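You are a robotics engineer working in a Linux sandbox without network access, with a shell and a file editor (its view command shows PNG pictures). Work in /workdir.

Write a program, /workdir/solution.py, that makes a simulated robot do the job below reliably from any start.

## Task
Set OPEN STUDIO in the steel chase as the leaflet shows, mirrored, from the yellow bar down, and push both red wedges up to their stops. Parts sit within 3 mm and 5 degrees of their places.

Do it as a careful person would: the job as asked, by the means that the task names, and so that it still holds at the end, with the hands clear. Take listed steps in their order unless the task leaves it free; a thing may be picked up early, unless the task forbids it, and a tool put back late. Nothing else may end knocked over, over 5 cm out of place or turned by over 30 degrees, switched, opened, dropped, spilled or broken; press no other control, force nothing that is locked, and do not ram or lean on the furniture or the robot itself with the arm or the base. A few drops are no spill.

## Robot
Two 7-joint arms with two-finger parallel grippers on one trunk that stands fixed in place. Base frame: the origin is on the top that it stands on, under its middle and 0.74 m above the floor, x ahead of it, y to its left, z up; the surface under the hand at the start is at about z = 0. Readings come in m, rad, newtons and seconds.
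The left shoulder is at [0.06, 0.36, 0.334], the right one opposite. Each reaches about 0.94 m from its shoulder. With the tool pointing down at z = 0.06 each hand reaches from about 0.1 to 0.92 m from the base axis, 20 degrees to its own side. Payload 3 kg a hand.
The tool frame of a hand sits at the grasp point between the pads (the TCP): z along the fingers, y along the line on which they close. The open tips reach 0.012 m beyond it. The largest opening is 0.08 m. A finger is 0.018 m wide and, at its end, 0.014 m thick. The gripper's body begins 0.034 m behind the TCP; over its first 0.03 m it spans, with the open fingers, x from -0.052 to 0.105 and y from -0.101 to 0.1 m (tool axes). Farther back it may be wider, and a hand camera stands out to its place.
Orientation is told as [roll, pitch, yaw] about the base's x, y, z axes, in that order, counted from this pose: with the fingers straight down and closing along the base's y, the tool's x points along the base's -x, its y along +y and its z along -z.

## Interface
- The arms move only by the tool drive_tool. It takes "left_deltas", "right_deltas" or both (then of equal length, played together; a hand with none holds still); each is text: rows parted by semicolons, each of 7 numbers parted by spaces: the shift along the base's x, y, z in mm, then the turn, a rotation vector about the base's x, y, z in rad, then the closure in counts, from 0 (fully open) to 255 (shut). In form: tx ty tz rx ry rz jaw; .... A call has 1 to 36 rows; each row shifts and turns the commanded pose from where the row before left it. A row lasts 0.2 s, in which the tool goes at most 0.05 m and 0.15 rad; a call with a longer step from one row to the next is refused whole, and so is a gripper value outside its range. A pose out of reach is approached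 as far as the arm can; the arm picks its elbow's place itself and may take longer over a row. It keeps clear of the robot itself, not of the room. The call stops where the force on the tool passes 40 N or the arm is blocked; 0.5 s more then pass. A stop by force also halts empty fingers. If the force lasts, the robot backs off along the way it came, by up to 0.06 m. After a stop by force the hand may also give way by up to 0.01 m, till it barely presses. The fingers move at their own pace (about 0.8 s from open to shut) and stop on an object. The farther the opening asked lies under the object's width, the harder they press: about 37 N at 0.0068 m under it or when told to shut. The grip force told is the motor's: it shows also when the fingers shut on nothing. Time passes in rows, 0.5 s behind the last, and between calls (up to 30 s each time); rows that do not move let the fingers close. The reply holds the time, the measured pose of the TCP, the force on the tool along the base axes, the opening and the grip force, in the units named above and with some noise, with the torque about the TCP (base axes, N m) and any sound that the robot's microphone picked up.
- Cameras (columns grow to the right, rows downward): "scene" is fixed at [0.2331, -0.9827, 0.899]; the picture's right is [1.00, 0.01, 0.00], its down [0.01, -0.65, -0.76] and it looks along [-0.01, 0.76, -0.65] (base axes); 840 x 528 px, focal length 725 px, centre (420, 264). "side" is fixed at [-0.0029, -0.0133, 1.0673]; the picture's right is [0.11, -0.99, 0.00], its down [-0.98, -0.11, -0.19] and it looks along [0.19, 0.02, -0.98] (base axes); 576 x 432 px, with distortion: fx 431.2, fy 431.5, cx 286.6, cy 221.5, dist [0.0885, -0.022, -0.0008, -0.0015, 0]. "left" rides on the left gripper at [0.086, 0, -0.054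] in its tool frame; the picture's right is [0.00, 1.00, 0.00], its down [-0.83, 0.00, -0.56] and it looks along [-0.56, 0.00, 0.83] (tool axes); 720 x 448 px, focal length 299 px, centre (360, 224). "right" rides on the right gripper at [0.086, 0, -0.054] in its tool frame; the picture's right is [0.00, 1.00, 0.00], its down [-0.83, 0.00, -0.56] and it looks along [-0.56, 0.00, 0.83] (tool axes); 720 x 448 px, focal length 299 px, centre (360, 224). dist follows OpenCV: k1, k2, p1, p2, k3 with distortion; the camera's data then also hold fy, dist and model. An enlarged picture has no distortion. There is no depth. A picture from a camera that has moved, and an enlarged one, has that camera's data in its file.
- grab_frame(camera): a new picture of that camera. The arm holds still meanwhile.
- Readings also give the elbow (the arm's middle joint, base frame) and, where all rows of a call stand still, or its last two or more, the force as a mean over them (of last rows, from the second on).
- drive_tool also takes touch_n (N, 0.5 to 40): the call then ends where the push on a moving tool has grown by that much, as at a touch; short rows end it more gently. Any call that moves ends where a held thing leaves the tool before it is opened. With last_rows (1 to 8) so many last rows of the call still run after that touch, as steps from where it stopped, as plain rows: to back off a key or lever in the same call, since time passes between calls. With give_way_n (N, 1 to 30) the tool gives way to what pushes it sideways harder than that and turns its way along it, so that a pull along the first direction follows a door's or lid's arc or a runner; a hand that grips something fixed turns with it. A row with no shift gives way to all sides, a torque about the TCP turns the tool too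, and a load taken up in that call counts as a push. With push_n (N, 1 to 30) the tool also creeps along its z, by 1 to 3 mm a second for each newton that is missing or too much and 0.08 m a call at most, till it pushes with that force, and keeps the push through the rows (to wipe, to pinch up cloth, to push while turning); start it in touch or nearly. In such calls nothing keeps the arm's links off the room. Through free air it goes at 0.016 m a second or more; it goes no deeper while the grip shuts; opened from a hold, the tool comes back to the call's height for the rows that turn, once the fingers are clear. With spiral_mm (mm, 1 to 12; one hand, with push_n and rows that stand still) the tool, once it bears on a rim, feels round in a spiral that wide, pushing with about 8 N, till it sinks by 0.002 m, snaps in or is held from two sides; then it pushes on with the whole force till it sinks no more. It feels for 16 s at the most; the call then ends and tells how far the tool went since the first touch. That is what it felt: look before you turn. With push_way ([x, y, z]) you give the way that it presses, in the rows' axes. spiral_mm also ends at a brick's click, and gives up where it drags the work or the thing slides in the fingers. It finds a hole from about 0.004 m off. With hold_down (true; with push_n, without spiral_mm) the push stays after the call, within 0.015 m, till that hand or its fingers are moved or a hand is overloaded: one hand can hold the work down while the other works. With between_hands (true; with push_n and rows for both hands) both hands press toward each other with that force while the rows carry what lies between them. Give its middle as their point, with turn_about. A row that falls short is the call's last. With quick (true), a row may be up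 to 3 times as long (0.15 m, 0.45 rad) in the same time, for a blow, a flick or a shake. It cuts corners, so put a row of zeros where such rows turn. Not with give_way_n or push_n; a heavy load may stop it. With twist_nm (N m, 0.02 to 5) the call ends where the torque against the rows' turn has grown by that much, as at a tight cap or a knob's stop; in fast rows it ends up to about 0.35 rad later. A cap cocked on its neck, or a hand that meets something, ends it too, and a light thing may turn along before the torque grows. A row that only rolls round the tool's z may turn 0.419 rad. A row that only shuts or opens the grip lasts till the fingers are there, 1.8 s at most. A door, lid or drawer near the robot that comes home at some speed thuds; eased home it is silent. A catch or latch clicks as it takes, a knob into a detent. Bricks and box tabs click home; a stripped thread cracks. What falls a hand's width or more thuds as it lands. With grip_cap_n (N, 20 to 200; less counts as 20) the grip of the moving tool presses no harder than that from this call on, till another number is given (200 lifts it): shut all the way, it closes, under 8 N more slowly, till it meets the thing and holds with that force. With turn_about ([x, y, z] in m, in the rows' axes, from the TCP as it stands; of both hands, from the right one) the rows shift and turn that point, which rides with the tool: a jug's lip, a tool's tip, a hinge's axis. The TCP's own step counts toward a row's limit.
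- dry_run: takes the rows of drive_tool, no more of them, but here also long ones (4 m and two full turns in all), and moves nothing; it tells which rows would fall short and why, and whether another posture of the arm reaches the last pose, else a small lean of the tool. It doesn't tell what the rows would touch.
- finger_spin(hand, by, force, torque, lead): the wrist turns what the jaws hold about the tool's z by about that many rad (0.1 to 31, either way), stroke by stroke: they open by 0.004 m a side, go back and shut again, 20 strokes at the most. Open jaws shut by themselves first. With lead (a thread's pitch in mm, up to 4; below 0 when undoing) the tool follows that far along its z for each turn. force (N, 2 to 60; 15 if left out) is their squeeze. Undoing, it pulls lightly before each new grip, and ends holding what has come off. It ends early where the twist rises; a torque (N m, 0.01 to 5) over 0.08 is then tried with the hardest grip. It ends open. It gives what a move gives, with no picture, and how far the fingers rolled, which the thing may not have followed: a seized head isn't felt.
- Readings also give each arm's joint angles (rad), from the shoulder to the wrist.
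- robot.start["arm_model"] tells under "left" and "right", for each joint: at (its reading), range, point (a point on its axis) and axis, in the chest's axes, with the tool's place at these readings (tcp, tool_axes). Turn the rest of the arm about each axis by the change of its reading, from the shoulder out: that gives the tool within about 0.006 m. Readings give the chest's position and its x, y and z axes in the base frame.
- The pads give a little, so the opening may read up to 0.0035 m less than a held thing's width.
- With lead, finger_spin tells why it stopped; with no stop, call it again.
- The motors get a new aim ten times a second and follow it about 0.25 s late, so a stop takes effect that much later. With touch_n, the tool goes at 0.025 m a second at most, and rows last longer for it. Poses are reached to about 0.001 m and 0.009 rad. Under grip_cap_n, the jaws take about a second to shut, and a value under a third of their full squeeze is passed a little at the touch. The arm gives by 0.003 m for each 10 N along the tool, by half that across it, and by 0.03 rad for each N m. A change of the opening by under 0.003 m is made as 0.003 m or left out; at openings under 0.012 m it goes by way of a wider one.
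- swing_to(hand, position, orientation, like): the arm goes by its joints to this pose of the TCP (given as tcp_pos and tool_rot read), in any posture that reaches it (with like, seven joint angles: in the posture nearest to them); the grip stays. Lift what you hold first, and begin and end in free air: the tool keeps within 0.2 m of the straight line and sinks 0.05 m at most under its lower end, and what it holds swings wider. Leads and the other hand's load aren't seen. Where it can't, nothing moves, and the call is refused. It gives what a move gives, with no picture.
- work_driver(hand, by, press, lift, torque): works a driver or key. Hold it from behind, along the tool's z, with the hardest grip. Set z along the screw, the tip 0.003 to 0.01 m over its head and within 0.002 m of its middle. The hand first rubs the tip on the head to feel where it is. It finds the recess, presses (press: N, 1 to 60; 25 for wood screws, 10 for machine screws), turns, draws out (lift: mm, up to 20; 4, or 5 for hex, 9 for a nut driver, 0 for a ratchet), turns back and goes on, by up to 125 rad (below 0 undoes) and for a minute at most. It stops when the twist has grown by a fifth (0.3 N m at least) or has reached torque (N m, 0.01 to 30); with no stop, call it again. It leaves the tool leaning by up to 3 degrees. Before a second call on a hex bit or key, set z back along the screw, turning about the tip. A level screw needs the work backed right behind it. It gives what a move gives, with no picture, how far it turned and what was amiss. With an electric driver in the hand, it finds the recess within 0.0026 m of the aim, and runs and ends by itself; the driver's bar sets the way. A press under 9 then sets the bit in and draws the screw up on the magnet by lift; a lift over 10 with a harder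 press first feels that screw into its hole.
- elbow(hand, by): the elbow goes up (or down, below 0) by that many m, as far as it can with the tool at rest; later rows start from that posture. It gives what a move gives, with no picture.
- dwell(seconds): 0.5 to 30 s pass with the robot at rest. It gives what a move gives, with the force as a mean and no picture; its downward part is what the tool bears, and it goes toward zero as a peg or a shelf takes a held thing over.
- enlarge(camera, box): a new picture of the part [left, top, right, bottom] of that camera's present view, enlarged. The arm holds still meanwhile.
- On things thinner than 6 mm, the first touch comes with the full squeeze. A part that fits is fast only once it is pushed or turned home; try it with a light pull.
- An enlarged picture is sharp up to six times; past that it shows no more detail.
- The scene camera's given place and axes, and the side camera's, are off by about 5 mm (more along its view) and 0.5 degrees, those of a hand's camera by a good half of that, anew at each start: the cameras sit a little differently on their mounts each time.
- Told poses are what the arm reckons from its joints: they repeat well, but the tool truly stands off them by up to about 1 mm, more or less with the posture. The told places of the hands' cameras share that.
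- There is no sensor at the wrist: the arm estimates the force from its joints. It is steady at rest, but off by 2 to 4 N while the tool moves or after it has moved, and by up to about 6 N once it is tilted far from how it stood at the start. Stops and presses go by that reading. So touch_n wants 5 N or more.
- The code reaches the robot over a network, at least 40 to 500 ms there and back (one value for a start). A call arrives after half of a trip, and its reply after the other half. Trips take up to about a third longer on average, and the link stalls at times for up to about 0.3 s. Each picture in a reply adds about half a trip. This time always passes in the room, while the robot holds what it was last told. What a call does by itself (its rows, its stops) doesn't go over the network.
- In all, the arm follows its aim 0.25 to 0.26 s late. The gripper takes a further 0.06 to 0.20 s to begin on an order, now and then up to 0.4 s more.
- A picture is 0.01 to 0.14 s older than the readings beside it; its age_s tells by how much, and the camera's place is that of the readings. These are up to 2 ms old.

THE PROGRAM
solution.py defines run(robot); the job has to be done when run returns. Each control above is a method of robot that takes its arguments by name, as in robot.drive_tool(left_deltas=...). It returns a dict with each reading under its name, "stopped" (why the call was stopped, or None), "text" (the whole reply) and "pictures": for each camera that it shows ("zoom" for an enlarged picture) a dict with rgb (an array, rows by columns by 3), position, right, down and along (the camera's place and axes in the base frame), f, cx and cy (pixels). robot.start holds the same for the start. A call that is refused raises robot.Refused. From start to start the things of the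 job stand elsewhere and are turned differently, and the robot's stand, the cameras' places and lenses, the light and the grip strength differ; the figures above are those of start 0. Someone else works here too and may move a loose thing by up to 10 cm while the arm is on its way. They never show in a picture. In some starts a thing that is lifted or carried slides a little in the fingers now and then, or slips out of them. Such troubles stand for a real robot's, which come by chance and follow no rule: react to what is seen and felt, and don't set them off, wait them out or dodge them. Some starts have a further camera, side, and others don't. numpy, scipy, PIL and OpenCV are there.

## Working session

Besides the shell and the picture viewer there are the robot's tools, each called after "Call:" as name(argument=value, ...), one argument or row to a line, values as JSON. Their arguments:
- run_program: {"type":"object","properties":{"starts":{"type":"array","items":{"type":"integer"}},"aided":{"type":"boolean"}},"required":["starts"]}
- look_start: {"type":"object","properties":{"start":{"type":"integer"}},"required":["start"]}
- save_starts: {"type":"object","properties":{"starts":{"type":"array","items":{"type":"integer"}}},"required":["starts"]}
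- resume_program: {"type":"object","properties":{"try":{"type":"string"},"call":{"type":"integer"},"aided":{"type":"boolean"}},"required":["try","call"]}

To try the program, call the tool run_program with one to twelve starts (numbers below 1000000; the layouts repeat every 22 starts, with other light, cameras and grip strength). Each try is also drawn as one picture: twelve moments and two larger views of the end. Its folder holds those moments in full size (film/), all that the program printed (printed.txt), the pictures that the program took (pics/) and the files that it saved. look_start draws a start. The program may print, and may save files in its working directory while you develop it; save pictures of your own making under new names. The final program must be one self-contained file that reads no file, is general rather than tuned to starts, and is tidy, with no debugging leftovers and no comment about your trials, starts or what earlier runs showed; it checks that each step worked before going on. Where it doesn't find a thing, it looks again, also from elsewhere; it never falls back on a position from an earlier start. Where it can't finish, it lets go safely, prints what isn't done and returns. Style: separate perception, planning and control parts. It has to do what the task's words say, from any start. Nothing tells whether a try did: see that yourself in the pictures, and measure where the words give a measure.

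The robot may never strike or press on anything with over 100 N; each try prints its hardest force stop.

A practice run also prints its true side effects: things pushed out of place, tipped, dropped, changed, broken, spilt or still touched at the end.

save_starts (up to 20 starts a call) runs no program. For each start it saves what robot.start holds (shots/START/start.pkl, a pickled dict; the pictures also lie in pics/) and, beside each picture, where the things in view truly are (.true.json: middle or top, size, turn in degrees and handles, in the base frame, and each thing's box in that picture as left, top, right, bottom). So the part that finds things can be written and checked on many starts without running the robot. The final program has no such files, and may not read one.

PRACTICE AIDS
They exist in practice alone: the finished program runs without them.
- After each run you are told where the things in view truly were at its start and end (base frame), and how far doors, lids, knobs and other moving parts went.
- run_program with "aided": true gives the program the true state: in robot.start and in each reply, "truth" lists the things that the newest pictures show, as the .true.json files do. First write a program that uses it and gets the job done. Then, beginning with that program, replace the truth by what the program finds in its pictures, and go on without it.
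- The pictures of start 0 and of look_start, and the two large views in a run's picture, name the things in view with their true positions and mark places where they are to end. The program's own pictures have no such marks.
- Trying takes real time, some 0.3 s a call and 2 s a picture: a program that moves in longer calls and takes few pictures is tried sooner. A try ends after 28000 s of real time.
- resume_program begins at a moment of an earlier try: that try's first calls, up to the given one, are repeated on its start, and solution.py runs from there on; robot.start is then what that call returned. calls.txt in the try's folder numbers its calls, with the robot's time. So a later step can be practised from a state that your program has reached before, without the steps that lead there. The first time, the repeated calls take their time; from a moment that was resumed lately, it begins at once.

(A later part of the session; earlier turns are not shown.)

```bash
cd /workdir; cat src/c4_bench.py src/d_kinematics.py src/e_body.py
```

```text
# =====================================================================================
# Perception: what is known of the bench, and how new pictures bring it up to date.
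# =====================================================================================

CLOSE_REACHES = (3, 2, 1.5, 1, 0.7)


def find_in_hand(view, load):
    """Fit a held part (its pose is in the tool's frame); it may have slid or turned between the pads."""
    views, guesses = [view.within(view.tool)], []
    for x, z, angle in [(0, 0, 0), *itertools.product((0, -5, 5), (0, -4, 4, 8), (0, -12, 12))]:
        guess = Thing(load.kind, pose([x * MM, 0, z * MM], rot(Y, angle * DEG)) @ load.pose)
        fit(views, {guess: spread((3, 0.7, 3), (1, 8, 1)) if guesses else spread((1.5, 0.7, 0.7), (1, 2, 1))}, CLOSE_REACHES)
        guesses.append(((agreement(views, guess) or 0) - 0.03 * bool(guesses), guess))
        if guesses[0][0] > 0.8:
            break
    share, guess = max(guesses, key=lambda guess: guess[0])
    return guess if share > 0.45 else None


class Bench:
    """The slab, the chase, the leaflet and the parts; lost holds the kinds of parts that have gone missing."""

    def __init__(self, chase, views):
        self.chase, self.slab = chase, find_slab(views, chase)
        self.leaflets = [leaflet for leaflet in [find_leaflet(views, self.slab)] if leaflet]
        self.parts, self.lost = [], []

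    def things(self, without=None):
        return [Thing(TABLE), Thing(ROBOT_FEET), Thing(MAST), self.slab, self.chase, *self.leaflets,
                *[part for part in self.parts if part is not without]]

    def obstacles(self, without=None):
        return Obstacles(self.things(without))

    def in_chase(self, part):
        return (abs(apply(inverse(self.chase.pose), part.middle)[:2]) < (CHASE_WIDTH / 2 + 0.02, CHASE_LENGTH / 2 + 0.02)).all()

    def offset(self, part, slot):
        """The shift and turn of a part from its home in a slot, in the chase's axes."""
        return difference(slot.home, aligned(part.kind, inverse(self.chase.pose) @ part.pose, slot.home))

    def seated(self, slot):
        """The part that lies flat in a slot, or on its way from the entry to it."""
        run = np.minimum(slot.path[0][:3, 3] - slot.home[:3, 3], 0)
        for part in self.parts:
            if part.kind is slot.kind:
                offset = self.offset(part, slot)
                shift = offset[:3] - np.clip(offset[:3], run, 0)
                if (abs(shift) < np.array([7, 12, 3]) * MM).all() and (abs(offset[3:]) < np.array([6, 6, 14]) * DEG).all():
                    return part
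        return None

    def move_chase(self, frame):
        for part in filter(self.in_chase, self.parts):
            part.pose = frame @ inverse(self.chase.pose) @ part.pose
        self.chase.pose = frame

    def follow_chase(self, views, screens=()):
        """Fit the chase, which lies loose, to some close views; False if it isn't about where it was."""
        chase = Thing(CHASE, pose([*self.chase.middle[:2], CHASE_FLOOR], rot(Z, heading(self.chase.pose[:, 0]))))
        screens = [*screens, *self.parts]
        fit(views, {chase: spread((4, 4, 0.7), (0.1, 0.1, 3))}, (4, *CLOSE_REACHES), screens)
        if (agreement(views, chase, screens) or 0) < 0.45:
            return False
        self.move_chase(chase.pose)
        return True

    def follow(self, views, part, screens=(), shifts=(0,)):
        """Fit a part that lies as it did, starting from some shifts of it; False if it doesn't show there."""
        screens = [self.chase, *screens, *[near for near in self.parts if near is not part and math.dist(near.middle, part.middle) < 0.13]]
        views = [view for view in views if view.commands(part.middle)]
        guesses = [Thing(part.kind, shifted(part.pose, shift)) for shift in shifts]
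        for guess in guesses:
            fit(views, {guess: spread((1.5, 1.5, 0.2), (0.1, 0.1, 3))}, CLOSE_REACHES[1:], screens)
        shares = [agreement(views, guess, screens) for guess in guesses]
        if None in shares:
            return True
        if max(shares) > 0.4:
            part.pose = guesses[np.argmax(shares)].pose
        return max(shares) > 0.4

    def refit(self, views, part, kinds=()):
        """Read a part anew about where it was, as its own kind or as any of some kinds; None if it is gone."""
        search = Search(views, self, kinds or [part.kind], part)
        best = search.polished(part.kind, part.pose)
        if kinds or not best.beyond_doubt:
            rivals = search.rival_readings(best.thing)
            if kinds or best.edges < 0.65:
                rivals += search.identify(part.kind.colour, part.middle[:2])
            rival = likeliest(rivals)
            best = rival if rival and rival.merit > best.merit + 0.05 * (not kinds) else best
        if best.edges < 0.5 or best.fill < 0.15:
            self.parts.remove(part)
            self.lost.append(part.kind)
            return None
        part.kind, part.pose = best.thing.kind, aligned(best.thing.kind, best.thing.pose, part.pose)
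        return best

    def discover(self, views, kinds):
        for part in Search(views, self, kinds).discover():
            self.parts.append(part)
            if part.kind in self.lost:
                self.lost.remove(part.kind)

    def revise(self, views):
        """Check all that some wide views show well, and seek the lost parts in them."""
        if any(view.commands(self.chase.middle) for view in views) and not self.follow_chase(views):
            for chase in filter(None, map(spot_chase, views)):
                self.move_chase(chase.pose)
            self.follow_chase(views)
        for part in [part for part in self.parts if not self.follow(views, part)]:
            self.refit([view for view in views if view.commands(part.middle)], part)
        if self.lost:
            self.discover(views, tuple(self.lost))
# =====================================================================================
# Planning: the arms.  The left arm is the mirror image of the right one.
# =====================================================================================

SHOULDER = np.array([0.06, -0.36, 0.334])
MIRROR = np.diag([1.0, -1.0, 1.0, 1.0])
UPPER_ARM, FOREARM, ELBOW_OFFSET, WRIST_OFFSET, WRIST_TO_TCP = 0.316, 0.384, 0.0825, 0.088, 0.207
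JOINT_LOW = np.array([-2.862, -1.728, -2.862, 0.105, -2.862, -0.576, -3.648])
JOINT_HIGH = np.array([2.862, 1.728, 2.862, 3.037, 2.862, 3.124, 2.077])


def spins(axis, angles):
    """A stack of poses turned about one of the three axes."""
    first, second = (axis + 1) % 3, (axis + 2) % 3
    frames = np.tile(np.eye(4), (len(angles), 1, 1))
    frames[:, first, first] = frames[:, second, second] = np.cos(angles)
    frames[:, second, first] = np.sin(angles)
    frames[:, first, second] = -np.sin(angles)
    return frames


def link_frames(side, joints):
    """For postures (n x 7): the frames of the seven links and of the tool (8 x n x 4 x 4)."""
    q = np.atleast_2d(joints).T
    frames = [pose(SHOULDER) @ spins(2, q[0])]
    frames.append(frames[-1] @ spins(1, q[1]))
    frames.append(frames[-1] @ pose(UPPER_ARM * Z) @ spins(2, q[2]))
    frames.append(frames[-1] @ pose(ELBOW_OFFSET * X) @ spins(1, q[3]))
    frames.append(frames[-1] @ pose(FOREARM * Z - ELBOW_OFFSET * X) @ spins(2, q[4]))
    frames.append(frames[-1] @ spins(1, q[5]))
    frames.append(frames[-1] @ pose(-WRIST_OFFSET * X) @ spins(2, q[6]))
    frames.append(frames[-1] @ pose(WRIST_TO_TCP * Z))
    frames = np.array(frames)
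    return MIRROR @ frames @ MIRROR if side == "left" else frames


def postures(side, tool, steps=120):
    """All postures within the joints' ranges that reach a pose, over steps of the last joint."""
    tool = MIRROR @ tool @ MIRROR if side == "left" else tool
    q7 = np.tile(np.linspace(JOINT_LOW[6], JOINT_HIGH[6], steps), 2)
    link6 = (tool @ pose(-WRIST_TO_TCP * Z)) @ spins(2, -q7) @ pose(WRIST_OFFSET * X)
    reach = np.einsum("nij,ni->nj", link6[:, :3, :3], link6[:, :3, 3] - SHOULDER)
    upper, fore = math.hypot(UPPER_ARM, ELBOW_OFFSET), math.hypot(FOREARM, ELBOW_OFFSET)
    with np.errstate(invalid="ignore"):
        bend = np.arccos(((reach ** 2).sum(1) - upper ** 2 - fore ** 2) / (2 * upper * fore))
        q4 = bend + math.atan2(ELBOW_OFFSET, UPPER_ARM) + math.atan2(ELBOW_OFFSET, FOREARM)
        along = FOREARM + UPPER_ARM * np.cos(q4) + ELBOW_OFFSET * np.sin(q4)
        spread = np.arccos(along / np.hypot(reach[:, 0], reach[:, 2]))
    q6 = np.arctan2(-reach[:, 0], reach[:, 2]) + np.repeat([1, -1], steps) * spread
    q6 = (q6 + 2) % (2 * math.pi) - 2
    across = np.cos(q6) * reach[:, 0] + np.sin(q6) * reach[:, 2]
    q5 = np.arctan2(reach[:, 1], -across)
    link3 = link6 @ spins(1, -q6) @ spins(2, -q5) @ spins(1, -q4)
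    found = []
    for sign in (1, -1):
        q1 = np.arctan2(sign * link3[:, 1, 2], sign * link3[:, 0, 2])
        q2 = sign * np.arccos(np.clip(link3[:, 2, 2], -1, 1))
        q3 = np.arctan2(sign * link3[:, 2, 1], -sign * link3[:, 2, 0])
        found.append(np.column_stack([q1, q2, q3, q4, q5, q6, q7]))
    found = np.vstack(found)
    return found[((found > JOINT_LOW) & (found < JOINT_HIGH)).all(1)]


def lattice(x0, x1, y0, y1, z0, z1, pitch):
    """Points on the surface of a box, all given in millimetres."""
    spans = [np.linspace(a, b, 1 + math.ceil(abs(b - a) / pitch)) for a, b in ((x0, x1), (y0, y1), (z0, z1))]
    points = np.stack(np.meshgrid(*spans), -1).reshape(-1, 3)
    return points[((points == (x0, y0, z0)) | (points == (x1, y1, z1))).any(1)] * MM


def beads(start, end, radius):
    """A capsule, given in millimetres, as a string of balls (x, y, z, radius)."""
    count = 2 + int(math.dist(start, end) / 35)
    return np.column_stack([np.linspace(start, end, count), np.full(count, radius)]) * MM


def gap(first, second):
    """The least distance between two stacks of sets of balls."""
    distances = np.linalg.norm(first[..., :, None, :3] - second[..., None, :, :3], axis=-1)
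    return (distances - first[..., :, None, 3] - second[..., None, :, 3]).min((-1, -2))


# The hand in the tool's frame: the shut fingers, and the body with its camera.
WIDE_OPEN, FINGER_TIP, FINGER_THICKNESS = 80 * MM, 12 * MM, 14.5 * MM
FINGER = np.vstack([lattice(-9, 9, 0, 14.5, -7, 12, 6.5), lattice(-10, 10, 2, 20, -16, -12, 7),
                    lattice(-10.5, 10.5, 2, 27, -34, -22, 9)])
FINGERS, FINGER_SIDES = np.vstack([FINGER, FINGER * (1, -1, 1)]), np.repeat([Y, -Y], len(FINGER), 0)
PALM = np.vstack([lattice(-20, 20, -101, 101, -90, -34, 14), lattice(-31, 31, -55, 55, -100, -46, 16),
                  lattice(-52, -27, -16, 16, -84, -46, 13), lattice(72, 96, -22, 22, -74, -46, 12),
                  lattice(90, 106, -22, 22, -84, -62, 12), lattice(30, 90, -12, 12, -100, -78, 15)])
DOWN = np.diag([-1.0, 1.0, -1.0])

# Each arm as balls, by the number of the frame that they ride on.
UPPER_LINKS = [(0, beads((0, 0, -300), (0, 0, -60), 60)), (0, beads((0, -70, 0), (0, 70, 0), 60)),
               (1, beads((0, 0, 0), (0, 0, 240), 58))]
MIDDLE_LINKS = [(3, beads((0, -55, 0), (0, 55, 0), 58)), (4, beads((0, 0, -300), (0, 0, -200), 58))]
WRIST_LINKS = [(4, beads((0, 75, -170), (0, 85, -20), 35)), (5, beads((0, -35, 0), (0, 70, 0), 50)),
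               (7, beads((0, 0, -250), (0, 0, -125), 46)), (7, beads((0, -45, -130), (0, 45, -130), 32))]
HAND_LINKS = [(7, np.vstack([beads((0, -75, -75), (0, 75, -75), 28), beads((0, -82, -52), (0, 82, -52), 22),
                             beads((-35, 0, -65), (-35, 0, -65), 24), beads((45, 0, -85), (90, 0, -66), 24),
                             beads((0, -42, -20), (0, 42, -20), 15), beads((0, -36, 0), (0, 36, 0), 12)]))]
STAND = np.vstack([beads((-20, y, 20), (55, y, 20), 78) for y in (-360, 360)])


def posed_balls(frames, links):
    """The balls of some links for a stack of postures (n x balls x 4)."""
    return np.hstack([np.dstack([carried(frames[number], balls[:, :3]), np.tile(balls[:, 3], (frames.shape[1], 1))])
                      for number, balls in links])


class Obstacles:
    """Things that a hand or its load could touch, and how much room they leave (3 cm at the most)."""
    HORIZON = 30 * MM

    def __init__(self, things):
        self.solids = []
        for thing in things:
            for solid in thing.kind.solids:
                corners, normals = apply(thing.pose, solid.corners), solid.normals @ thing.pose[:3, :3].T
                self.solids.append((np.float32(normals), np.float32(solid.offsets + normals @ thing.middle)[:, None],
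                                    corners.min(0), corners.max(0)))

    def room(self, points, radii=0.0):
        """For each set in a stack of sets of points (or balls): its least distance."""
        flat, reach = np.ascontiguousarray(points.reshape(-1, 3).T), self.HORIZON + np.max(radii)
        least = np.full(flat.shape[1], reach, np.float32)
        lowest, highest = flat.min(1, initial=9), flat.max(1, initial=-9)
        for normals, offsets, low, high in self.solids:
            if (low - reach < highest).all() and (high + reach > lowest).all():
                near = np.flatnonzero((flat[2] < high[2] + reach) & (flat[0] > low[0] - reach) & (flat[0] < high[0] + reach)
                                      & (flat[1] > low[1] - reach) & (flat[1] < high[1] + reach))
                least[near] = np.minimum(least[near], (normals @ flat[:, near] - offsets).max(0))
        return (least.reshape(points.shape[:-1]) - radii).min(-1)

    def hand_room(self, tools, openings):
        """For a stack of tool poses: the room round the hand."""
        spans = np.broadcast_to(openings, len(tools))[:, None, None] / 2
        room = self.room(carried(tools, FINGERS + FINGER_SIDES * spans))
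        clear = room > -MM
        room[clear] = np.minimum(room[clear], self.room(carried(tools[clear], PALM)) - 1.5 * MM)
        return room

    def part_room(self, kind, poses):
        return self.room(carried(poses, kind.frame_points))


ROBOT_GUARD = Obstacles([Thing(KEEP_CLEAR)])
SIDES = ("left", "right")
HOME_POSTURE = np.array([0.4, 0.0, 0.0, 2.3, 0.0, 0.85, -0.6])
PARKED = np.array([-0.55, -0.3, 0.0, 2.4, 0.0, 1.04, -0.55])
EFFORT = np.array([0.07, 0.1, 0.07, 0.1, 0.15, 0.1, 0.06])


def other(side):
    return SIDES[side == "left"]


def strain(joints):
    """How awkward postures are: near the ends of the joints' ranges, or with the arm wrung."""
    margins = np.minimum(joints - JOINT_LOW, JOINT_HIGH - joints)
    return 6 * (np.maximum(0.35 - margins, 0) ** 2).sum(-1) + (joints - HOME_POSTURE) ** 2 @ [0.05, 0.1, 0.15, 0, 0.15, 0.1, 0.02]


@dataclass(eq=False)
class Arm:
    """An arm as the planner sees it: its posture, and that of the other arm while this one works."""
    side: str
    joints: np.ndarray
    other_joints: np.ndarray

    def __post_init__(self):
        frames = link_frames(other(self.side), self.other_joints)
        self.others = np.vstack([STAND, posed_balls(frames, UPPER_LINKS + MIDDLE_LINKS + WRIST_LINKS + HAND_LINKS)[0]])

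    def room(self, joints, obstacles):
        """For a stack of postures: the room that the links have beyond what the robot demands."""
        frames = link_frames(self.side, joints)
        upper, middle, wrist, hand = (posed_balls(frames, links) for links in (UPPER_LINKS, MIDDLE_LINKS, WRIST_LINKS, HAND_LINKS))
        links = np.hstack([middle, wrist])
        return np.minimum.reduce([gap(wrist, upper) - 30 * MM, gap(hand, upper) - 20 * MM, gap(links, self.others) - 30 * MM,
                                  gap(hand, self.others) - 10 * MM, obstacles.room(links[..., :3], links[0, :, 3]) - 15 * MM])

    def visit(self, tools, obstacles):
        """The cost of the best posture in which to pass some nearby poses, and that posture at the first."""
        families = [postures(self.side, tool) for tool in tools]
        if not all(map(len, families)):
            return math.inf, None
        chains = np.array([family[(abs(family - families[0][:, None]) @ EFFORT).argmin(1)] for family in families])
        jumps = (abs(chains - chains[0]) @ EFFORT).max(0)
        costs = strain(chains).max(0) + 10 * np.maximum(jumps - 0.12, 0) + abs(chains[0] - self.joints) @ EFFORT
        order = np.argsort(costs)
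        for batch in (order[:12:2], order[12:150:6]):
            if len(batch):
                rooms = self.room(chains[:, batch].reshape(-1, 7), obstacles).reshape(len(tools), -1)
                for index in batch[(rooms > 0).all(0)]:
                    return costs[index], chains[0, index]
        return math.inf, None

    def tools(self, joints):
        return link_frames(self.side, joints)[-1]

    def passes(self, path, obstacles, opening, load):
        """Whether a swing through a stack of postures keeps clear of everything and near the straight way."""
        tools = self.tools(path)
        rooms = [self.room(path, obstacles) + 12 * MM, obstacles.hand_room(tools, opening),
                 ROBOT_GUARD.hand_room(tools, WIDE_OPEN) + 8 * MM]
        if load:
            rooms.append(obstacles.part_room(load.kind, tools @ load.pose))
        places = tools[:, :3, 3]
        return (all(room.min() >= min(14 * MM, room[0] - MM, room[-1] - MM) for room in rooms)
                and places[:, 2].min() > places[[0, -1], 2].min() - 0.04
                and np.linalg.norm(places - np.linspace(places[0], places[-1], len(places)), axis=1).max() < 0.18)

    def drawn_out(self, joints, share):
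        """The nearest posture with the tool drawn some way towards the open air over the slab."""
        tool = self.tools(joints)[0]
        found = postures(self.side, shifted(tool, share * ((0.36, np.clip(tool[1, 3], -0.3, 0.3), 0.3) - tool[:3, 3])))
        return found[(abs(found - joints) @ EFFORT).argmin()] if len(found) else joints

    def route(self, goal, obstacles, opening, load):
        """The postures through which the arm can swing to a goal; None if no clear way is found."""
        def clear(*route):
            return all(self.passes(np.linspace(*leg, 30), obstacles, opening, load) for leg in zip(route, route[1:]))

        def halved(first, last, depth):
            if clear(first, last):
                return [last]
            for share in (0.4, 0.9) if depth else ():
                via = self.drawn_out((first + last) / 2, share)
                if (head := halved(first, via, depth - 1)) and (tail := halved(via, last, depth - 1)):
                    return head + tail
            return None

        start, middle = self.joints, (self.joints + goal) / 2
        for vias in ([], [(middle, 0.25)], [(middle, 0.7)], [(start, 0.4)], [(goal, 0.4)]):
            route = [*[self.drawn_out(*via) for via in vias], goal]
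            if clear(start, *route):
                return route
        for share in (0.3, 0.6, 1):
            first, last = self.drawn_out(start, share), self.drawn_out(goal, share)
            if clear(start, first) and clear(last, goal) and (route := halved(first, last, 3)):
                return [first, *route, goal]
        return None
```

```bash
cd /workdir; cat src/f_grasps.py src/g_moves.py src/h_control.py
```

```text
# =====================================================================================
# Planning: grasps, and where a part can be taken with them.
# =====================================================================================

GRASP = np.dtype([("hold", float, (4, 4)), ("aim", float, (4, 4)), ("width", float), ("cost", float), ("turn", int),
                  ("way", float, 3), ("room", float), ("slack", float)])
PAD = np.array([(x, 0, z) for x in np.linspace(-8, 8, 7) for z in np.linspace(-5.5, 11, 7)]) * MM
PAD_MIDDLE = PAD.mean(0)
PICK_SLACK, RELEASE_SLACK, HOVER, SIDESTEP = 6 * MM, 5 * MM, 65 * MM, 35 * MM


@functools.cache
def all_grasps(kind):
    """The ways to hold a part: the tool's pose in the part's frame (hold) and the width between the pads."""
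    groups = []
    for (block, axis), sign, angle in itertools.product(kind.pinches, (1, -1), np.arange(0, 360, 10) * DEG):
        low, high, closing = block.corners.min(0), block.corners.max(0), sign * np.eye(3)[axis]
        spans = [[(low[i] + high[i]) / 2] if i == axis else np.linspace(low[i] - 3.5 * MM, high[i] + 3.5 * MM, 9) for i in range(3)]
        middles = np.array(list(itertools.product(*spans)))
        along = rot(closing, angle) @ np.eye(3)[axis - 1]
        rotation = np.column_stack([np.cross(closing, along), closing, along])
        group = np.zeros(len(middles), GRASP)
        group["hold"] = group["aim"] = stacked(middles - rotation @ PAD_MIDDLE, rotation)
        pads = carried(group["hold"], PAD)
        overlap = ((pads > low) & (pads < high)).all(2).mean(1)
        group["width"], group["turn"], group["slack"] = high[axis] - low[axis], len(groups), PICK_SLACK
        group["cost"] = 0.2 / np.maximum(overlap, 0.01) + np.linalg.norm(middles, axis=1) / (50 * MM)
        groups.append(group[overlap > 0.17])
    return np.concatenate(groups)


def tilt(tools):
    """The angle by which the fingers point away from straight down."""
    return np.arccos(np.clip(-tools[..., 2, 2], -1, 1))


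def best_of_each_turn(grasps):
    grasps = grasps[np.argsort(grasps["cost"])]
    return grasps[np.sort(np.unique(grasps["turn"], return_index=True)[1])]


def crowding(room, wanted):
    """A cost for having less room than is wanted."""
    return np.maximum(0, 1 - room / wanted)


def retreat(frames, way):
    """The two waypoints by which a hand or a part leaves a spot: first along a way, then straight up."""
    step = SIDESTEP * way
    return shifted(frames, step), shifted(frames, step + (HOVER - step[..., 2:]) * Z)


def ways_out(obstacles, kind, places, holds, openings):
    """For parts held at some places: the best direction in which to come and go, and the room on that way."""
    tools = places @ holds
    closing, places = tools[:, :3, 1], np.broadcast_to(places, tools.shape)
    best_way, best_room = np.zeros((len(tools), 3)), np.full(len(tools), -1.0)
    for way in (unit(Z - closing[:, 2:] * closing), -tools[:, :3, 2]):
        room, hover = np.where((best_room < 5 * MM) & ((way * best_way).sum(1) < 0.995), 1.0, -1.0), retreat(tools, way)[1]
        for back in (0, 8 * MM, 20 * MM, SIDESTEP, None):
            clear = room > 0
            stage = hover[clear] if back is None else shifted(tools[clear], back * way[clear])
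            rooms = [room[clear], obstacles.hand_room(stage, WIDE_OPEN if back is None else openings[clear]),
                     ROBOT_GUARD.hand_room(stage, WIDE_OPEN) + 3 * MM]
            if back:
                rooms.append(obstacles.part_room(kind, shifted(places[clear], back * way[clear])) + 2 * MM)
            room[clear] = np.minimum.reduce(rooms)
        better = room > best_room
        best_way[better], best_room[better] = way[better], room[better]
    return best_way, best_room


def skewed(grasps, thing, angle):
    """Grasps that come at a part askew; the closing fingers turn it straight."""
    grasps, swing = grasps.copy(), rot(thing.pose[2, :3], angle)
    pads = carried(grasps["hold"], PAD_MIDDLE[None])[:, 0]
    grasps["aim"] = shifted(pose(rotation=swing) @ grasps["hold"], pads - pads @ swing.T)
    grasps["slack"] += 34 * MM * abs(math.sin(angle))
    grasps["cost"] += 4 * abs(angle)
    return grasps[grasps["width"] + grasps["slack"] < WIDE_OPEN]


def pickable(grasps, thing, obstacles):
    """Those of some grasps with which a part can be picked up where it lies."""
    tools = thing.pose @ grasps["aim"]
    grasps = grasps[(tilt(tools) < 72 * DEG) & (abs(tools[:, 2, 1]) < 0.6)]
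    grasps = grasps[obstacles.hand_room(thing.pose @ grasps["aim"], grasps["width"] + grasps["slack"]) > 1.5 * MM]
    grasps = grasps[Obstacles([Thing(thing.kind)]).hand_room(grasps["aim"], grasps["width"] + grasps["slack"]) > MM]
    grasps["way"], grasps["room"] = ways_out(obstacles, thing.kind, thing.pose, grasps["aim"], grasps["width"] + grasps["slack"])
    grasps["cost"] += 1.5 * crowding(grasps["room"], 5 * MM) + 0.3 * tilt(thing.pose @ grasps["aim"]) ** 2
    return grasps[grasps["room"] > 1.5 * MM]


def settable(grasps, places, obstacles, most_tilt):
    """Those of some grasps that leave the fingers room when the part is set down at some places."""
    grasps = grasps[tilt(places[0] @ grasps["hold"]) < most_tilt]
    room = np.full(len(grasps), 1.0)
    for place in places:
        clear = grasps[room > 0]
        room[room > 0] = np.minimum(room[room > 0], obstacles.hand_room(place @ clear["hold"], clear["width"] + RELEASE_SLACK))
    grasps["cost"] += 2 * crowding(room, 3 * MM) + 3 * tilt(places[0] @ grasps["hold"])
    return grasps[room > 1.2 * MM]


def flips_needed(kind, frame):
    """How many quarter turns part a pose from lying face up."""
    return round(1 - max((levelled(frame) @ symmetry)[2, 2] for symmetry in kind.symmetries))


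def steady_faces(kind):
    """The poses in which a part stands firmly."""
    return [pose(rotation=face) for face in FACES if abs(face[2]) @ kind.size < 2.3 * (abs(face[:2]) @ kind.size).min()]


GROUND = Obstacles([Thing(TABLE)])


def restings(kind, grasps, faces):
    """For the best grasps with which a part can be laid on one of some faces: the grasp and the pose.

    The part may be let go leaning a little, to settle on the face by itself.
    """
    options = []
    for face, slant in itertools.product(faces, np.array([0, -7, 7, -14, 14]) * DEG):
        found = grasps[(abs((face @ grasps["hold"])[:, 2, 1]) < 0.3) & (tilt(face @ grasps["hold"]) < 85 * DEG)]
        if len(found):
            spins = Rotation.from_rotvec((face @ found["hold"])[:, :3, 1] * slant).as_matrix()
            places = stacked(np.zeros((len(found), 3)), spins) @ face
            places = shifted(places, -carried(places, kind.corners)[..., 2].min(1)[:, None] * Z)
            room = GROUND.hand_room(places @ found["hold"], found["width"] + RELEASE_SLACK)
            found["cost"] += 1.5 * crowding(room, 5 * MM) + 0.3 * tilt(places @ found["hold"]) ** 2 + 3 * abs(slant)
            options += zip(found[room > 1.5 * MM], places[room > 1.5 * MM])
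    options.sort(key=lambda option: -option[0]["cost"])
    return sorted({grasp["turn"]: (grasp, place) for grasp, place in options}.values(), key=lambda option: option[0]["cost"])
# =====================================================================================
# Planning: where the hands stop to pick, lay, hand over, push and look.
# =====================================================================================

PUSH_GAP, PUSH_OVERSHOOT = 3 * MM, 0.7 * MM


@dataclass(eq=False)
class Stop:
    """Where a hand works: its pose there, the way by which it comes and goes, and its posture when it hovers."""
    side: str
    tool: np.ndarray
    way: np.ndarray
    joints: np.ndarray
    cost: float

    @property
    def hover(self):
        return self.tool if self.way is None else retreat(self.tool, self.way)[1]


@dataclass(eq=False)
class Move:
    """A part's way to a slot, to a place on the bench or to a meeting with the other hand."""
    part: Thing
    grasp: np.void
    pick: Stop
    put: Stop
    slot: Slot = None
    relay: "Move" = None

    @property
    def cost(self):
        return self.grasp["cost"] + self.pick.cost + self.put.cost + (self.relay.pick.cost if self.relay else 0)


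def cheapest(options):
    return min((option for option in options if option and option.cost < math.inf), key=lambda option: option.cost, default=None)


class Planner:
    """Plans for the bench as it is known now.  Failures are stops at which the arm didn't get through."""

    def __init__(self, bench, joints, failures):
        self.bench, self.failures = bench, failures
        self.arms = {side: Arm(side, joints[side], PARKED) for side in SIDES}

    def stop(self, side, tool, way, obstacles, arm=None):
        stop = Stop(side, tool, way, None, 0)
        stop.cost, stop.joints = (arm or self.arms[side]).visit([tool] if way is None else [stop.hover, tool], obstacles)
        stop.cost += 0.3 * (abs(self.arms[other(side)].joints - PARKED).max() > 0.2)
        stop.cost += 3 * sum(failure.side == side and np.less(apart(failure.tool, tool), (25 * MM, 18 * DEG)).all()
                             for failure in self.failures)
        return stop

    def picks(self, part, grasp, obstacles):
        """The stops at which either hand can take a part with a grasp."""
        stops = [self.stop(side, part.pose @ grasp["aim"], grasp["way"], obstacles) for side in SIDES]
        return [stop for stop in stops if stop.cost < math.inf]

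    # Into the chase

    def slot_places(self, slot, obstacles):
        """Where to lower a part, well inside the gap that there is, and where to let go of it; None if it doesn't fit."""
        chase, shifts = self.bench.chase.pose, np.arange(-6, 6.01, 0.1) * MM
        entry = chase @ slot.entry
        for axis in (chase[:3, 1], chase[:3, 0]) if slot.kind in (STICK, WEDGE) else (chase[:3, 0], chase[:3, 1]):
            trials = shifted(np.tile(entry, (len(shifts), 1, 1)), shifts[:, None] * axis + 2 * MM * Z)
            free = shifts[obstacles.part_room(slot.kind, trials) > 0]
            if not len(free):
                return None
            margin = min(2.5 * MM, np.ptp(free) / 2)
            entry = shifted(entry, np.clip(0, free[0] + margin, free[-1] - margin) * axis)
        return [entry, entry if slot.slide is None else chase @ slot.slide]

    def setting(self, part, slot, most_tilt):
        """The best move of a part straight into its slot."""
        obstacles, moves = self.bench.obstacles(part), []
        places = self.slot_places(slot, obstacles)
        for symmetry in part.kind.symmetries if places else ():
            grasps = all_grasps(part.kind)
            grasps = grasps[tilt(part.pose @ grasps["hold"]) < 72 * DEG]
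            grasps = settable(grasps, [place @ symmetry for place in places], obstacles, most_tilt)
            for grasp in best_of_each_turn(pickable(grasps, part, obstacles))[:8]:
                for pick in self.picks(part, grasp, obstacles):
                    moves.append(Move(part, grasp, pick, self.stop(pick.side, places[0] @ symmetry @ grasp["hold"], Z, obstacles), slot))
        return cheapest(moves)

    # Onto the bench

    def open_places(self, kind, resting, near, obstacles, terrain):
        """A resting pose at all turns and spots where the part lies flat, free and handy; the nearest first."""
        spots = Plan((0.22, self.bench.slab.middle[1] - 0.48), (0.51, self.bench.slab.middle[1] + 0.49), 20 * MM).points(0)
        spots = shifted(np.tile(np.eye(4), (spots.size // 3, 1, 1)), spots.reshape(-1, 3))
        spots = spots[obstacles.room(carried(spots, [0.19 * Z]), 0.14) > 0]
        spots = spots[np.argsort([math.dist(spot, near) + math.dist(spot, self.bench.chase.middle) for spot in spots[:, :3, 3]])]
        reach = abs(apply(resting, kind.corners)[:, :2] @ rot(Z, heading(resting[:3, np.argmax(kind.size)]))[:2, :2]).max(0) + 27 * MM
        halo = lattice(-reach[0] / MM, reach[0] / MM, -reach[1] / MM, reach[1] / MM, 0, 0, 9)
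        for angle in np.arange(12) * 30 * DEG:
            heights = terrain.under(carried(spots @ turn(Z, angle + heading(resting[:3, np.argmax(kind.size)])), halo))
            flat = (np.ptp(heights, axis=1) < MM) & (heights[:, 0] < SLAB_TOP + MM)
            yield shifted(spots[flat] @ turn(Z, angle) @ resting, heights[flat, :1] * Z)

    def laying(self, side, kind, grasp, resting, near, without=None):
        """The best stop at which a hand lays a part down in a resting pose."""
        obstacles, terrain, stops = self.bench.obstacles(without), Terrain(self.bench.things(without)), []
        for places in self.open_places(kind, resting, near, obstacles, terrain):
            places = places[np.unique(np.geomspace(1, len(places), 8).astype(int)) - 1] if len(places) else places
            ways, rooms = ways_out(obstacles, kind, places, grasp["hold"], np.full(len(places), grasp["width"] + RELEASE_SLACK))
            costs = 1.5 * crowding(rooms, 5 * MM) + 2 * np.linalg.norm(places[:, :3, 3] - near, axis=1)
            for index in [index for index in np.argsort(costs) if rooms[index] > 1.5 * MM][:2]:
                stops.append(self.stop(side, places[index] @ grasp["hold"], ways[index], obstacles))
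                stops[-1].cost += costs[index]
        return cheapest(stops)

    def laying_load(self, side, load, width, near):
        """The best stop at which a hand lays down what it holds, face up if that can be done."""
        grasps = np.zeros(1, GRASP)
        grasps["hold"], grasps["width"] = inverse(load.pose), width
        for face in sorted(steady_faces(load.kind), key=lambda face: flips_needed(load.kind, face)):
            for grasp, resting in restings(load.kind, grasps, [face]):
                if stop := self.laying(side, load.kind, grasp, resting, near):
                    return stop
        return None

    def relaying(self, part, grasps, faces):
        """The best move of a part to an open place, where it then lies on one of some faces."""
        obstacles = self.bench.obstacles(part)
        starts = [(grasp, resting, pick) for grasp, resting in restings(part.kind, pickable(grasps, part, obstacles), faces)[:24]
                  for pick in self.picks(part, grasp, obstacles)]
        starts.sort(key=lambda start: start[0]["cost"] + start[2].cost)
        return cheapest(Move(part, grasp, pick, put) for grasp, resting, pick in starts[:4]
                        if (put := self.laying(pick.side, part.kind, grasp, resting, part.middle, part)))

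    # From hand to hand

    def handover(self, part):
        """The best move of a long part by way of the other hand, which takes it by its far end and another face."""
        obstacles, grasps = self.bench.obstacles(part), all_grasps(part.kind)
        ends = grasps["hold"][:, 0, 3] * np.sign(grasps["hold"][:, 0, 0])
        grasps = grasps[(ends > 50 * MM) & (ends < 70 * MM)]
        takes = best_of_each_turn(grasps[(grasps["hold"][:, 2, 2] < -0.999) & (grasps["hold"][:, 2, 3] > 5 * MM)])
        moves = []
        for grasp in best_of_each_turn(pickable(grasps, part, obstacles))[:6]:
            for pick, take in itertools.product(self.picks(part, grasp, obstacles), takes):
                if grasp["hold"][0, 3] * take["hold"][0, 3] < 0:
                    moves += [self.meeting(part, grasp, pick, take, obstacles)]
        return cheapest(moves)

    def meeting(self, part, grasp, pick, take, obstacles):
        """A move to where both hands hold a long part, each leaning to its own side."""
        upward = unit(-grasp["hold"][:3, 2] - take["hold"][:3, 2]) * (0, 1, 1)
        moves = []
        for angle, x in itertools.product(np.arange(12) * 30 * DEG, (0.3, 0.38)):
            place = pose([x, 0, 0.2], rot(Z, angle) @ np.array([X, np.cross(unit(upward), X), unit(upward)]))
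            put = self.stop(pick.side, place @ grasp["hold"], None, obstacles)
            if put.cost < math.inf:
                taker, tool = Arm(other(pick.side), PARKED, put.joints), place @ take["hold"]
                relay = Move(part, take, self.stop(taker.side, tool, -tool[:3, 2], obstacles, taker), None)
                moves.append(Move(part, grasp, pick, put, relay=relay))
        return cheapest(moves)

    def fetching(self, part, slot):
        """The next move that brings a part nearer to lying in its slot."""
        kind, grasps, flips = part.kind, all_grasps(part.kind), flips_needed(part.kind, part.pose)
        better = [face for face in steady_faces(kind) if flips_needed(kind, face) < max(flips, 1)]
        askew = np.concatenate([skewed(grasps, part, angle * DEG) for angle in (-24, -12, 12, 24)])
        plans = (lambda: slot and flips == 0 and self.setting(part, slot, 22 * DEG),
                 lambda: self.relaying(part, grasps, better),
                 lambda: flips and kind.size.max() > 0.14 and self.handover(part),
                 lambda: slot and self.setting(part, slot, 45 * DEG),
                 lambda: flips and self.relaying(part, grasps, [levelled(pose(rotation=part.pose[:3, :3]))]),
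                 lambda: self.relaying(part, askew, [levelled(pose(rotation=part.pose[:3, :3]))]))
        moves = []
        for plan in plans:
            moves.append(plan() or None)
            if moves[-1] and moves[-1].cost < 4.5:
                return moves[-1]
        return cheapest(moves)

    # Pushing and looking

    def push(self, part, goal, way):
        """The stop from which shut fingers push a part along a way to a goal pose, and the stroke from there."""
        obstacles, aside, options = self.bench.obstacles(part), np.cross(Z, way), []
        floor, top = (function(apply(part.pose, part.kind.body.corners)[:, 2]) for function in (min, max))
        heights = [floor + height for height in (3 * MM, WALL_HEIGHT + 2 * MM) if floor + height < top - 3.5 * MM]
        for quarter in range(4):
            depth, breadth = ((9 * MM, FINGER_THICKNESS), (FINGER_THICKNESS, 9 * MM))[quarter % 2]
            trials = []
            for height, offset in itertools.product(heights, np.linspace(-0.4, 0.4, 9) * np.ptp(part.corners @ aside)):
                line = part.middle @ aside + offset
                rears = [(points @ way)[abs(points @ aside - frame[:3, 3] @ aside - offset) < breadth].min()
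                         for frame in (part.pose, goal) for points in [apply(frame, part.kind.frame_points)]]
                start = pose(line * aside + (rears[0] - depth - PUSH_GAP) * way + (height + FINGER_TIP) * Z,
                             rot(Z, heading(way) + quarter * math.pi / 2) @ DOWN)
                stroke = (rears[1] - rears[0] + PUSH_GAP + PUSH_OVERSHOOT) * way
                room = obstacles.hand_room(np.array([shifted(start, shift) for shift in (HOVER * Z, 0, stroke / 2, stroke - 2.5 * MM * way)]), 0).min()
                trials.append((2 * crowding(room, 3 * MM) + 40 * abs(offset) + 25 * (height - floor), room, start, stroke))
            for cost, _, start, stroke in sorted((trial for trial in trials if trial[1] > MM), key=lambda trial: trial[0])[:1]:
                for side in SIDES:
                    options.append((self.stop(side, start, Z, obstacles), stroke))
                    options[-1][0].cost += cost
        best = cheapest(stop for stop, _ in options)
        return next((option for option in options if option[0] is best), None)

    def outlook(self, target, azimuth, zenith, distance):
        """The best stop from which a camera looks at a point from about some direction."""
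        obstacles, options = self.bench.obstacles(), []
        screens = [Thing(ROBOT_FEET), Thing(MAST), *self.bench.leaflets]
        for swerve, steeper, roll in itertools.product((0, -20, 20, -40, 40, -60, 60), (0, 14), (0, -45, 45, -90, 90)):
            rotation = rot(Z, azimuth + swerve * DEG) @ rot(Y, zenith - steeper * DEG) @ rot(Z, roll * DEG + math.pi / 2) @ np.diag([1, -1, -1])
            eye = target - distance * rotation[:, 2]
            tool = pose(eye, rotation) @ inverse(CAMERA_MOUNT)
            if not hidden(target[None], eye, screens):
                options.append((2 * (swerve * DEG) ** 2 + 3 * steeper * DEG + tilt(tool) ** 2, tool))
        costs, tools = map(np.array, zip(*options)) if options else (np.zeros(0), np.zeros((0, 4, 4)))
        clear = (obstacles.hand_room(tools, WIDE_OPEN) > 15 * MM) & (ROBOT_GUARD.hand_room(tools, WIDE_OPEN) > 5 * MM)
        stops = []
        for index, side in itertools.product([index for index in np.argsort(costs) if clear[index]][:20], SIDES):
            stops.append(self.stop(side, tools[index], None, obstacles))
            stops[-1].cost += costs[index]
        return cheapest(stops)
# =====================================================================================
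# Control: the robot's calls, each checked.
# =====================================================================================

FAST, EASY, GENTLE = 40 * MM, 4 * MM, 2 * MM
TOUCH = 7


class Trouble(Exception):
    """A step didn't go as planned."""


class Blocked(Trouble):
    """The hand met something."""


class OutOfReach(Trouble):
    """The arm didn't get to where it was sent."""


class Refused(OutOfReach):
    """The robot wouldn't begin a swing."""


class Hands:
    """The two hands.  Rows count from the commanded poses, which are kept as aims."""

    def __init__(self, robot):
        self.robot, self.state = robot, robot.start
        self.cameras = {side: Camera() for side in SIDES}
        self.jaws = {side: 0 for side in SIDES}
        self.aims = {side: self.tool(side) for side in SIDES}

    def tool(self, side):
        return pose(self.state[f"{side}_tcp_pos"], Rotation.from_euler("xyz", self.state[f"{side}_tool_rot"]).as_matrix() @ DOWN)

    def joints(self):
        return {side: np.array(self.state[f"{side}_joint angles"]) for side in SIDES}

    def opening(self, side):
        return self.state[f"{side}_grip_width"]

    def holds(self, side, width):
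        return width - 4.5 * MM < self.opening(side) < width + 2 * MM

    def send(self, steps, **options):
        """Play the steps that are given for each hand, unless the robot cuts them short."""
        for first in range(0, max(map(len, steps.values())), 36):
            rows = {f"{side}_deltas": ";".join(" ".join(f"{value:.5f}" for value in (*step[:3] / MM, *step[3:])) + f" {self.jaws[side]}"
                                                for step in side_steps[first:first + 36]) for side, side_steps in steps.items()}
            self.state = self.robot.drive_tool(**rows, **options)
            if self.state["stopped"]:
                return

    def check_arrival(self, side, goal, stopped):
        self.aims[side] = self.tool(side)
        if stopped:
            raise Blocked(f"the {side} hand was stopped: {stopped.split(';')[0]}")
        distance, angle = apart(self.tool(side), goal)
        if distance > 4 * MM or angle > 3 * DEG:
            raise OutOfReach(f"the {side} hand stopped {distance / MM:.0f} mm and {angle / DEG:.0f} degrees short")
        self.aims[side] = goal

    def drive(self, side, *legs, touch=None):
        """Go straight from pose to pose; each leg is a goal and the length of the steps to it."""
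        corners, steps = [self.aims[side], *[goal for goal, _ in legs]], []
        for start, (goal, length) in zip(corners, legs):
            distance, angle = apart(start, goal)
            count = max(1, math.ceil(distance / length), math.ceil(angle / 0.14))
            steps += [difference(start, goal) / count] * count
        self.send({side: steps}, **({"touch_n": touch} if touch else {}))
        try:
            self.check_arrival(side, corners[-1], self.state["stopped"])
        except Blocked:
            if touch:
                self.aims[side] = nearest_on_way(corners, self.tool(side)[:3, 3])
            raise

    def drive_both(self, goals):
        spans = np.max([apart(self.aims[side], goal) for side, goal in goals.items()], 0)
        count = max(1, math.ceil(spans[0] / 0.048), math.ceil(spans[1] / 0.14))
        self.send({side: [difference(self.aims[side], goal) / count] * count for side, goal in goals.items()})
        self.aims = {side: self.tool(side) for side in SIDES}
        if self.state["stopped"]:
            raise Blocked(f"the hands were stopped: {self.state['stopped']}")

    def swing(self, side, tool, joints):
        angles = Rotation.from_matrix(tool[:3, :3] @ DOWN).as_euler("xyz")
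        try:
            self.state = self.robot.swing_to(hand=side, position=tool[:3, 3].tolist(), orientation=angles.tolist(), like=joints.tolist())
        except self.robot.Refused as refusal:
            raise Refused(f"a swing of the {side} arm was refused: {refusal}") from None
        self.check_arrival(side, tool, self.state["stopped"])

    def grip(self, side, opening):
        jaw = round(255 * (1 - min(opening / WIDE_OPEN, 1)))
        if jaw != self.jaws[side]:
            self.jaws[side] = jaw
            self.send({side: [np.zeros(6)]})

    def view(self, side, part=(0, 0, 1, 1)):
        """A picture from a hand's camera, or of a part of it (left, top, right and bottom, as shares)."""
        height, width = self.robot.start["pictures"][side]["rgb"].shape[:2]
        box = [round(share * size) for share, size in zip(part, (width, height) * 2)]
        picture = self.robot.enlarge(camera=side, box=box)["pictures"]["zoom"]
        return View(picture, self.cameras[side], self.tool(side)[:3, 3], self.opening(side))
```

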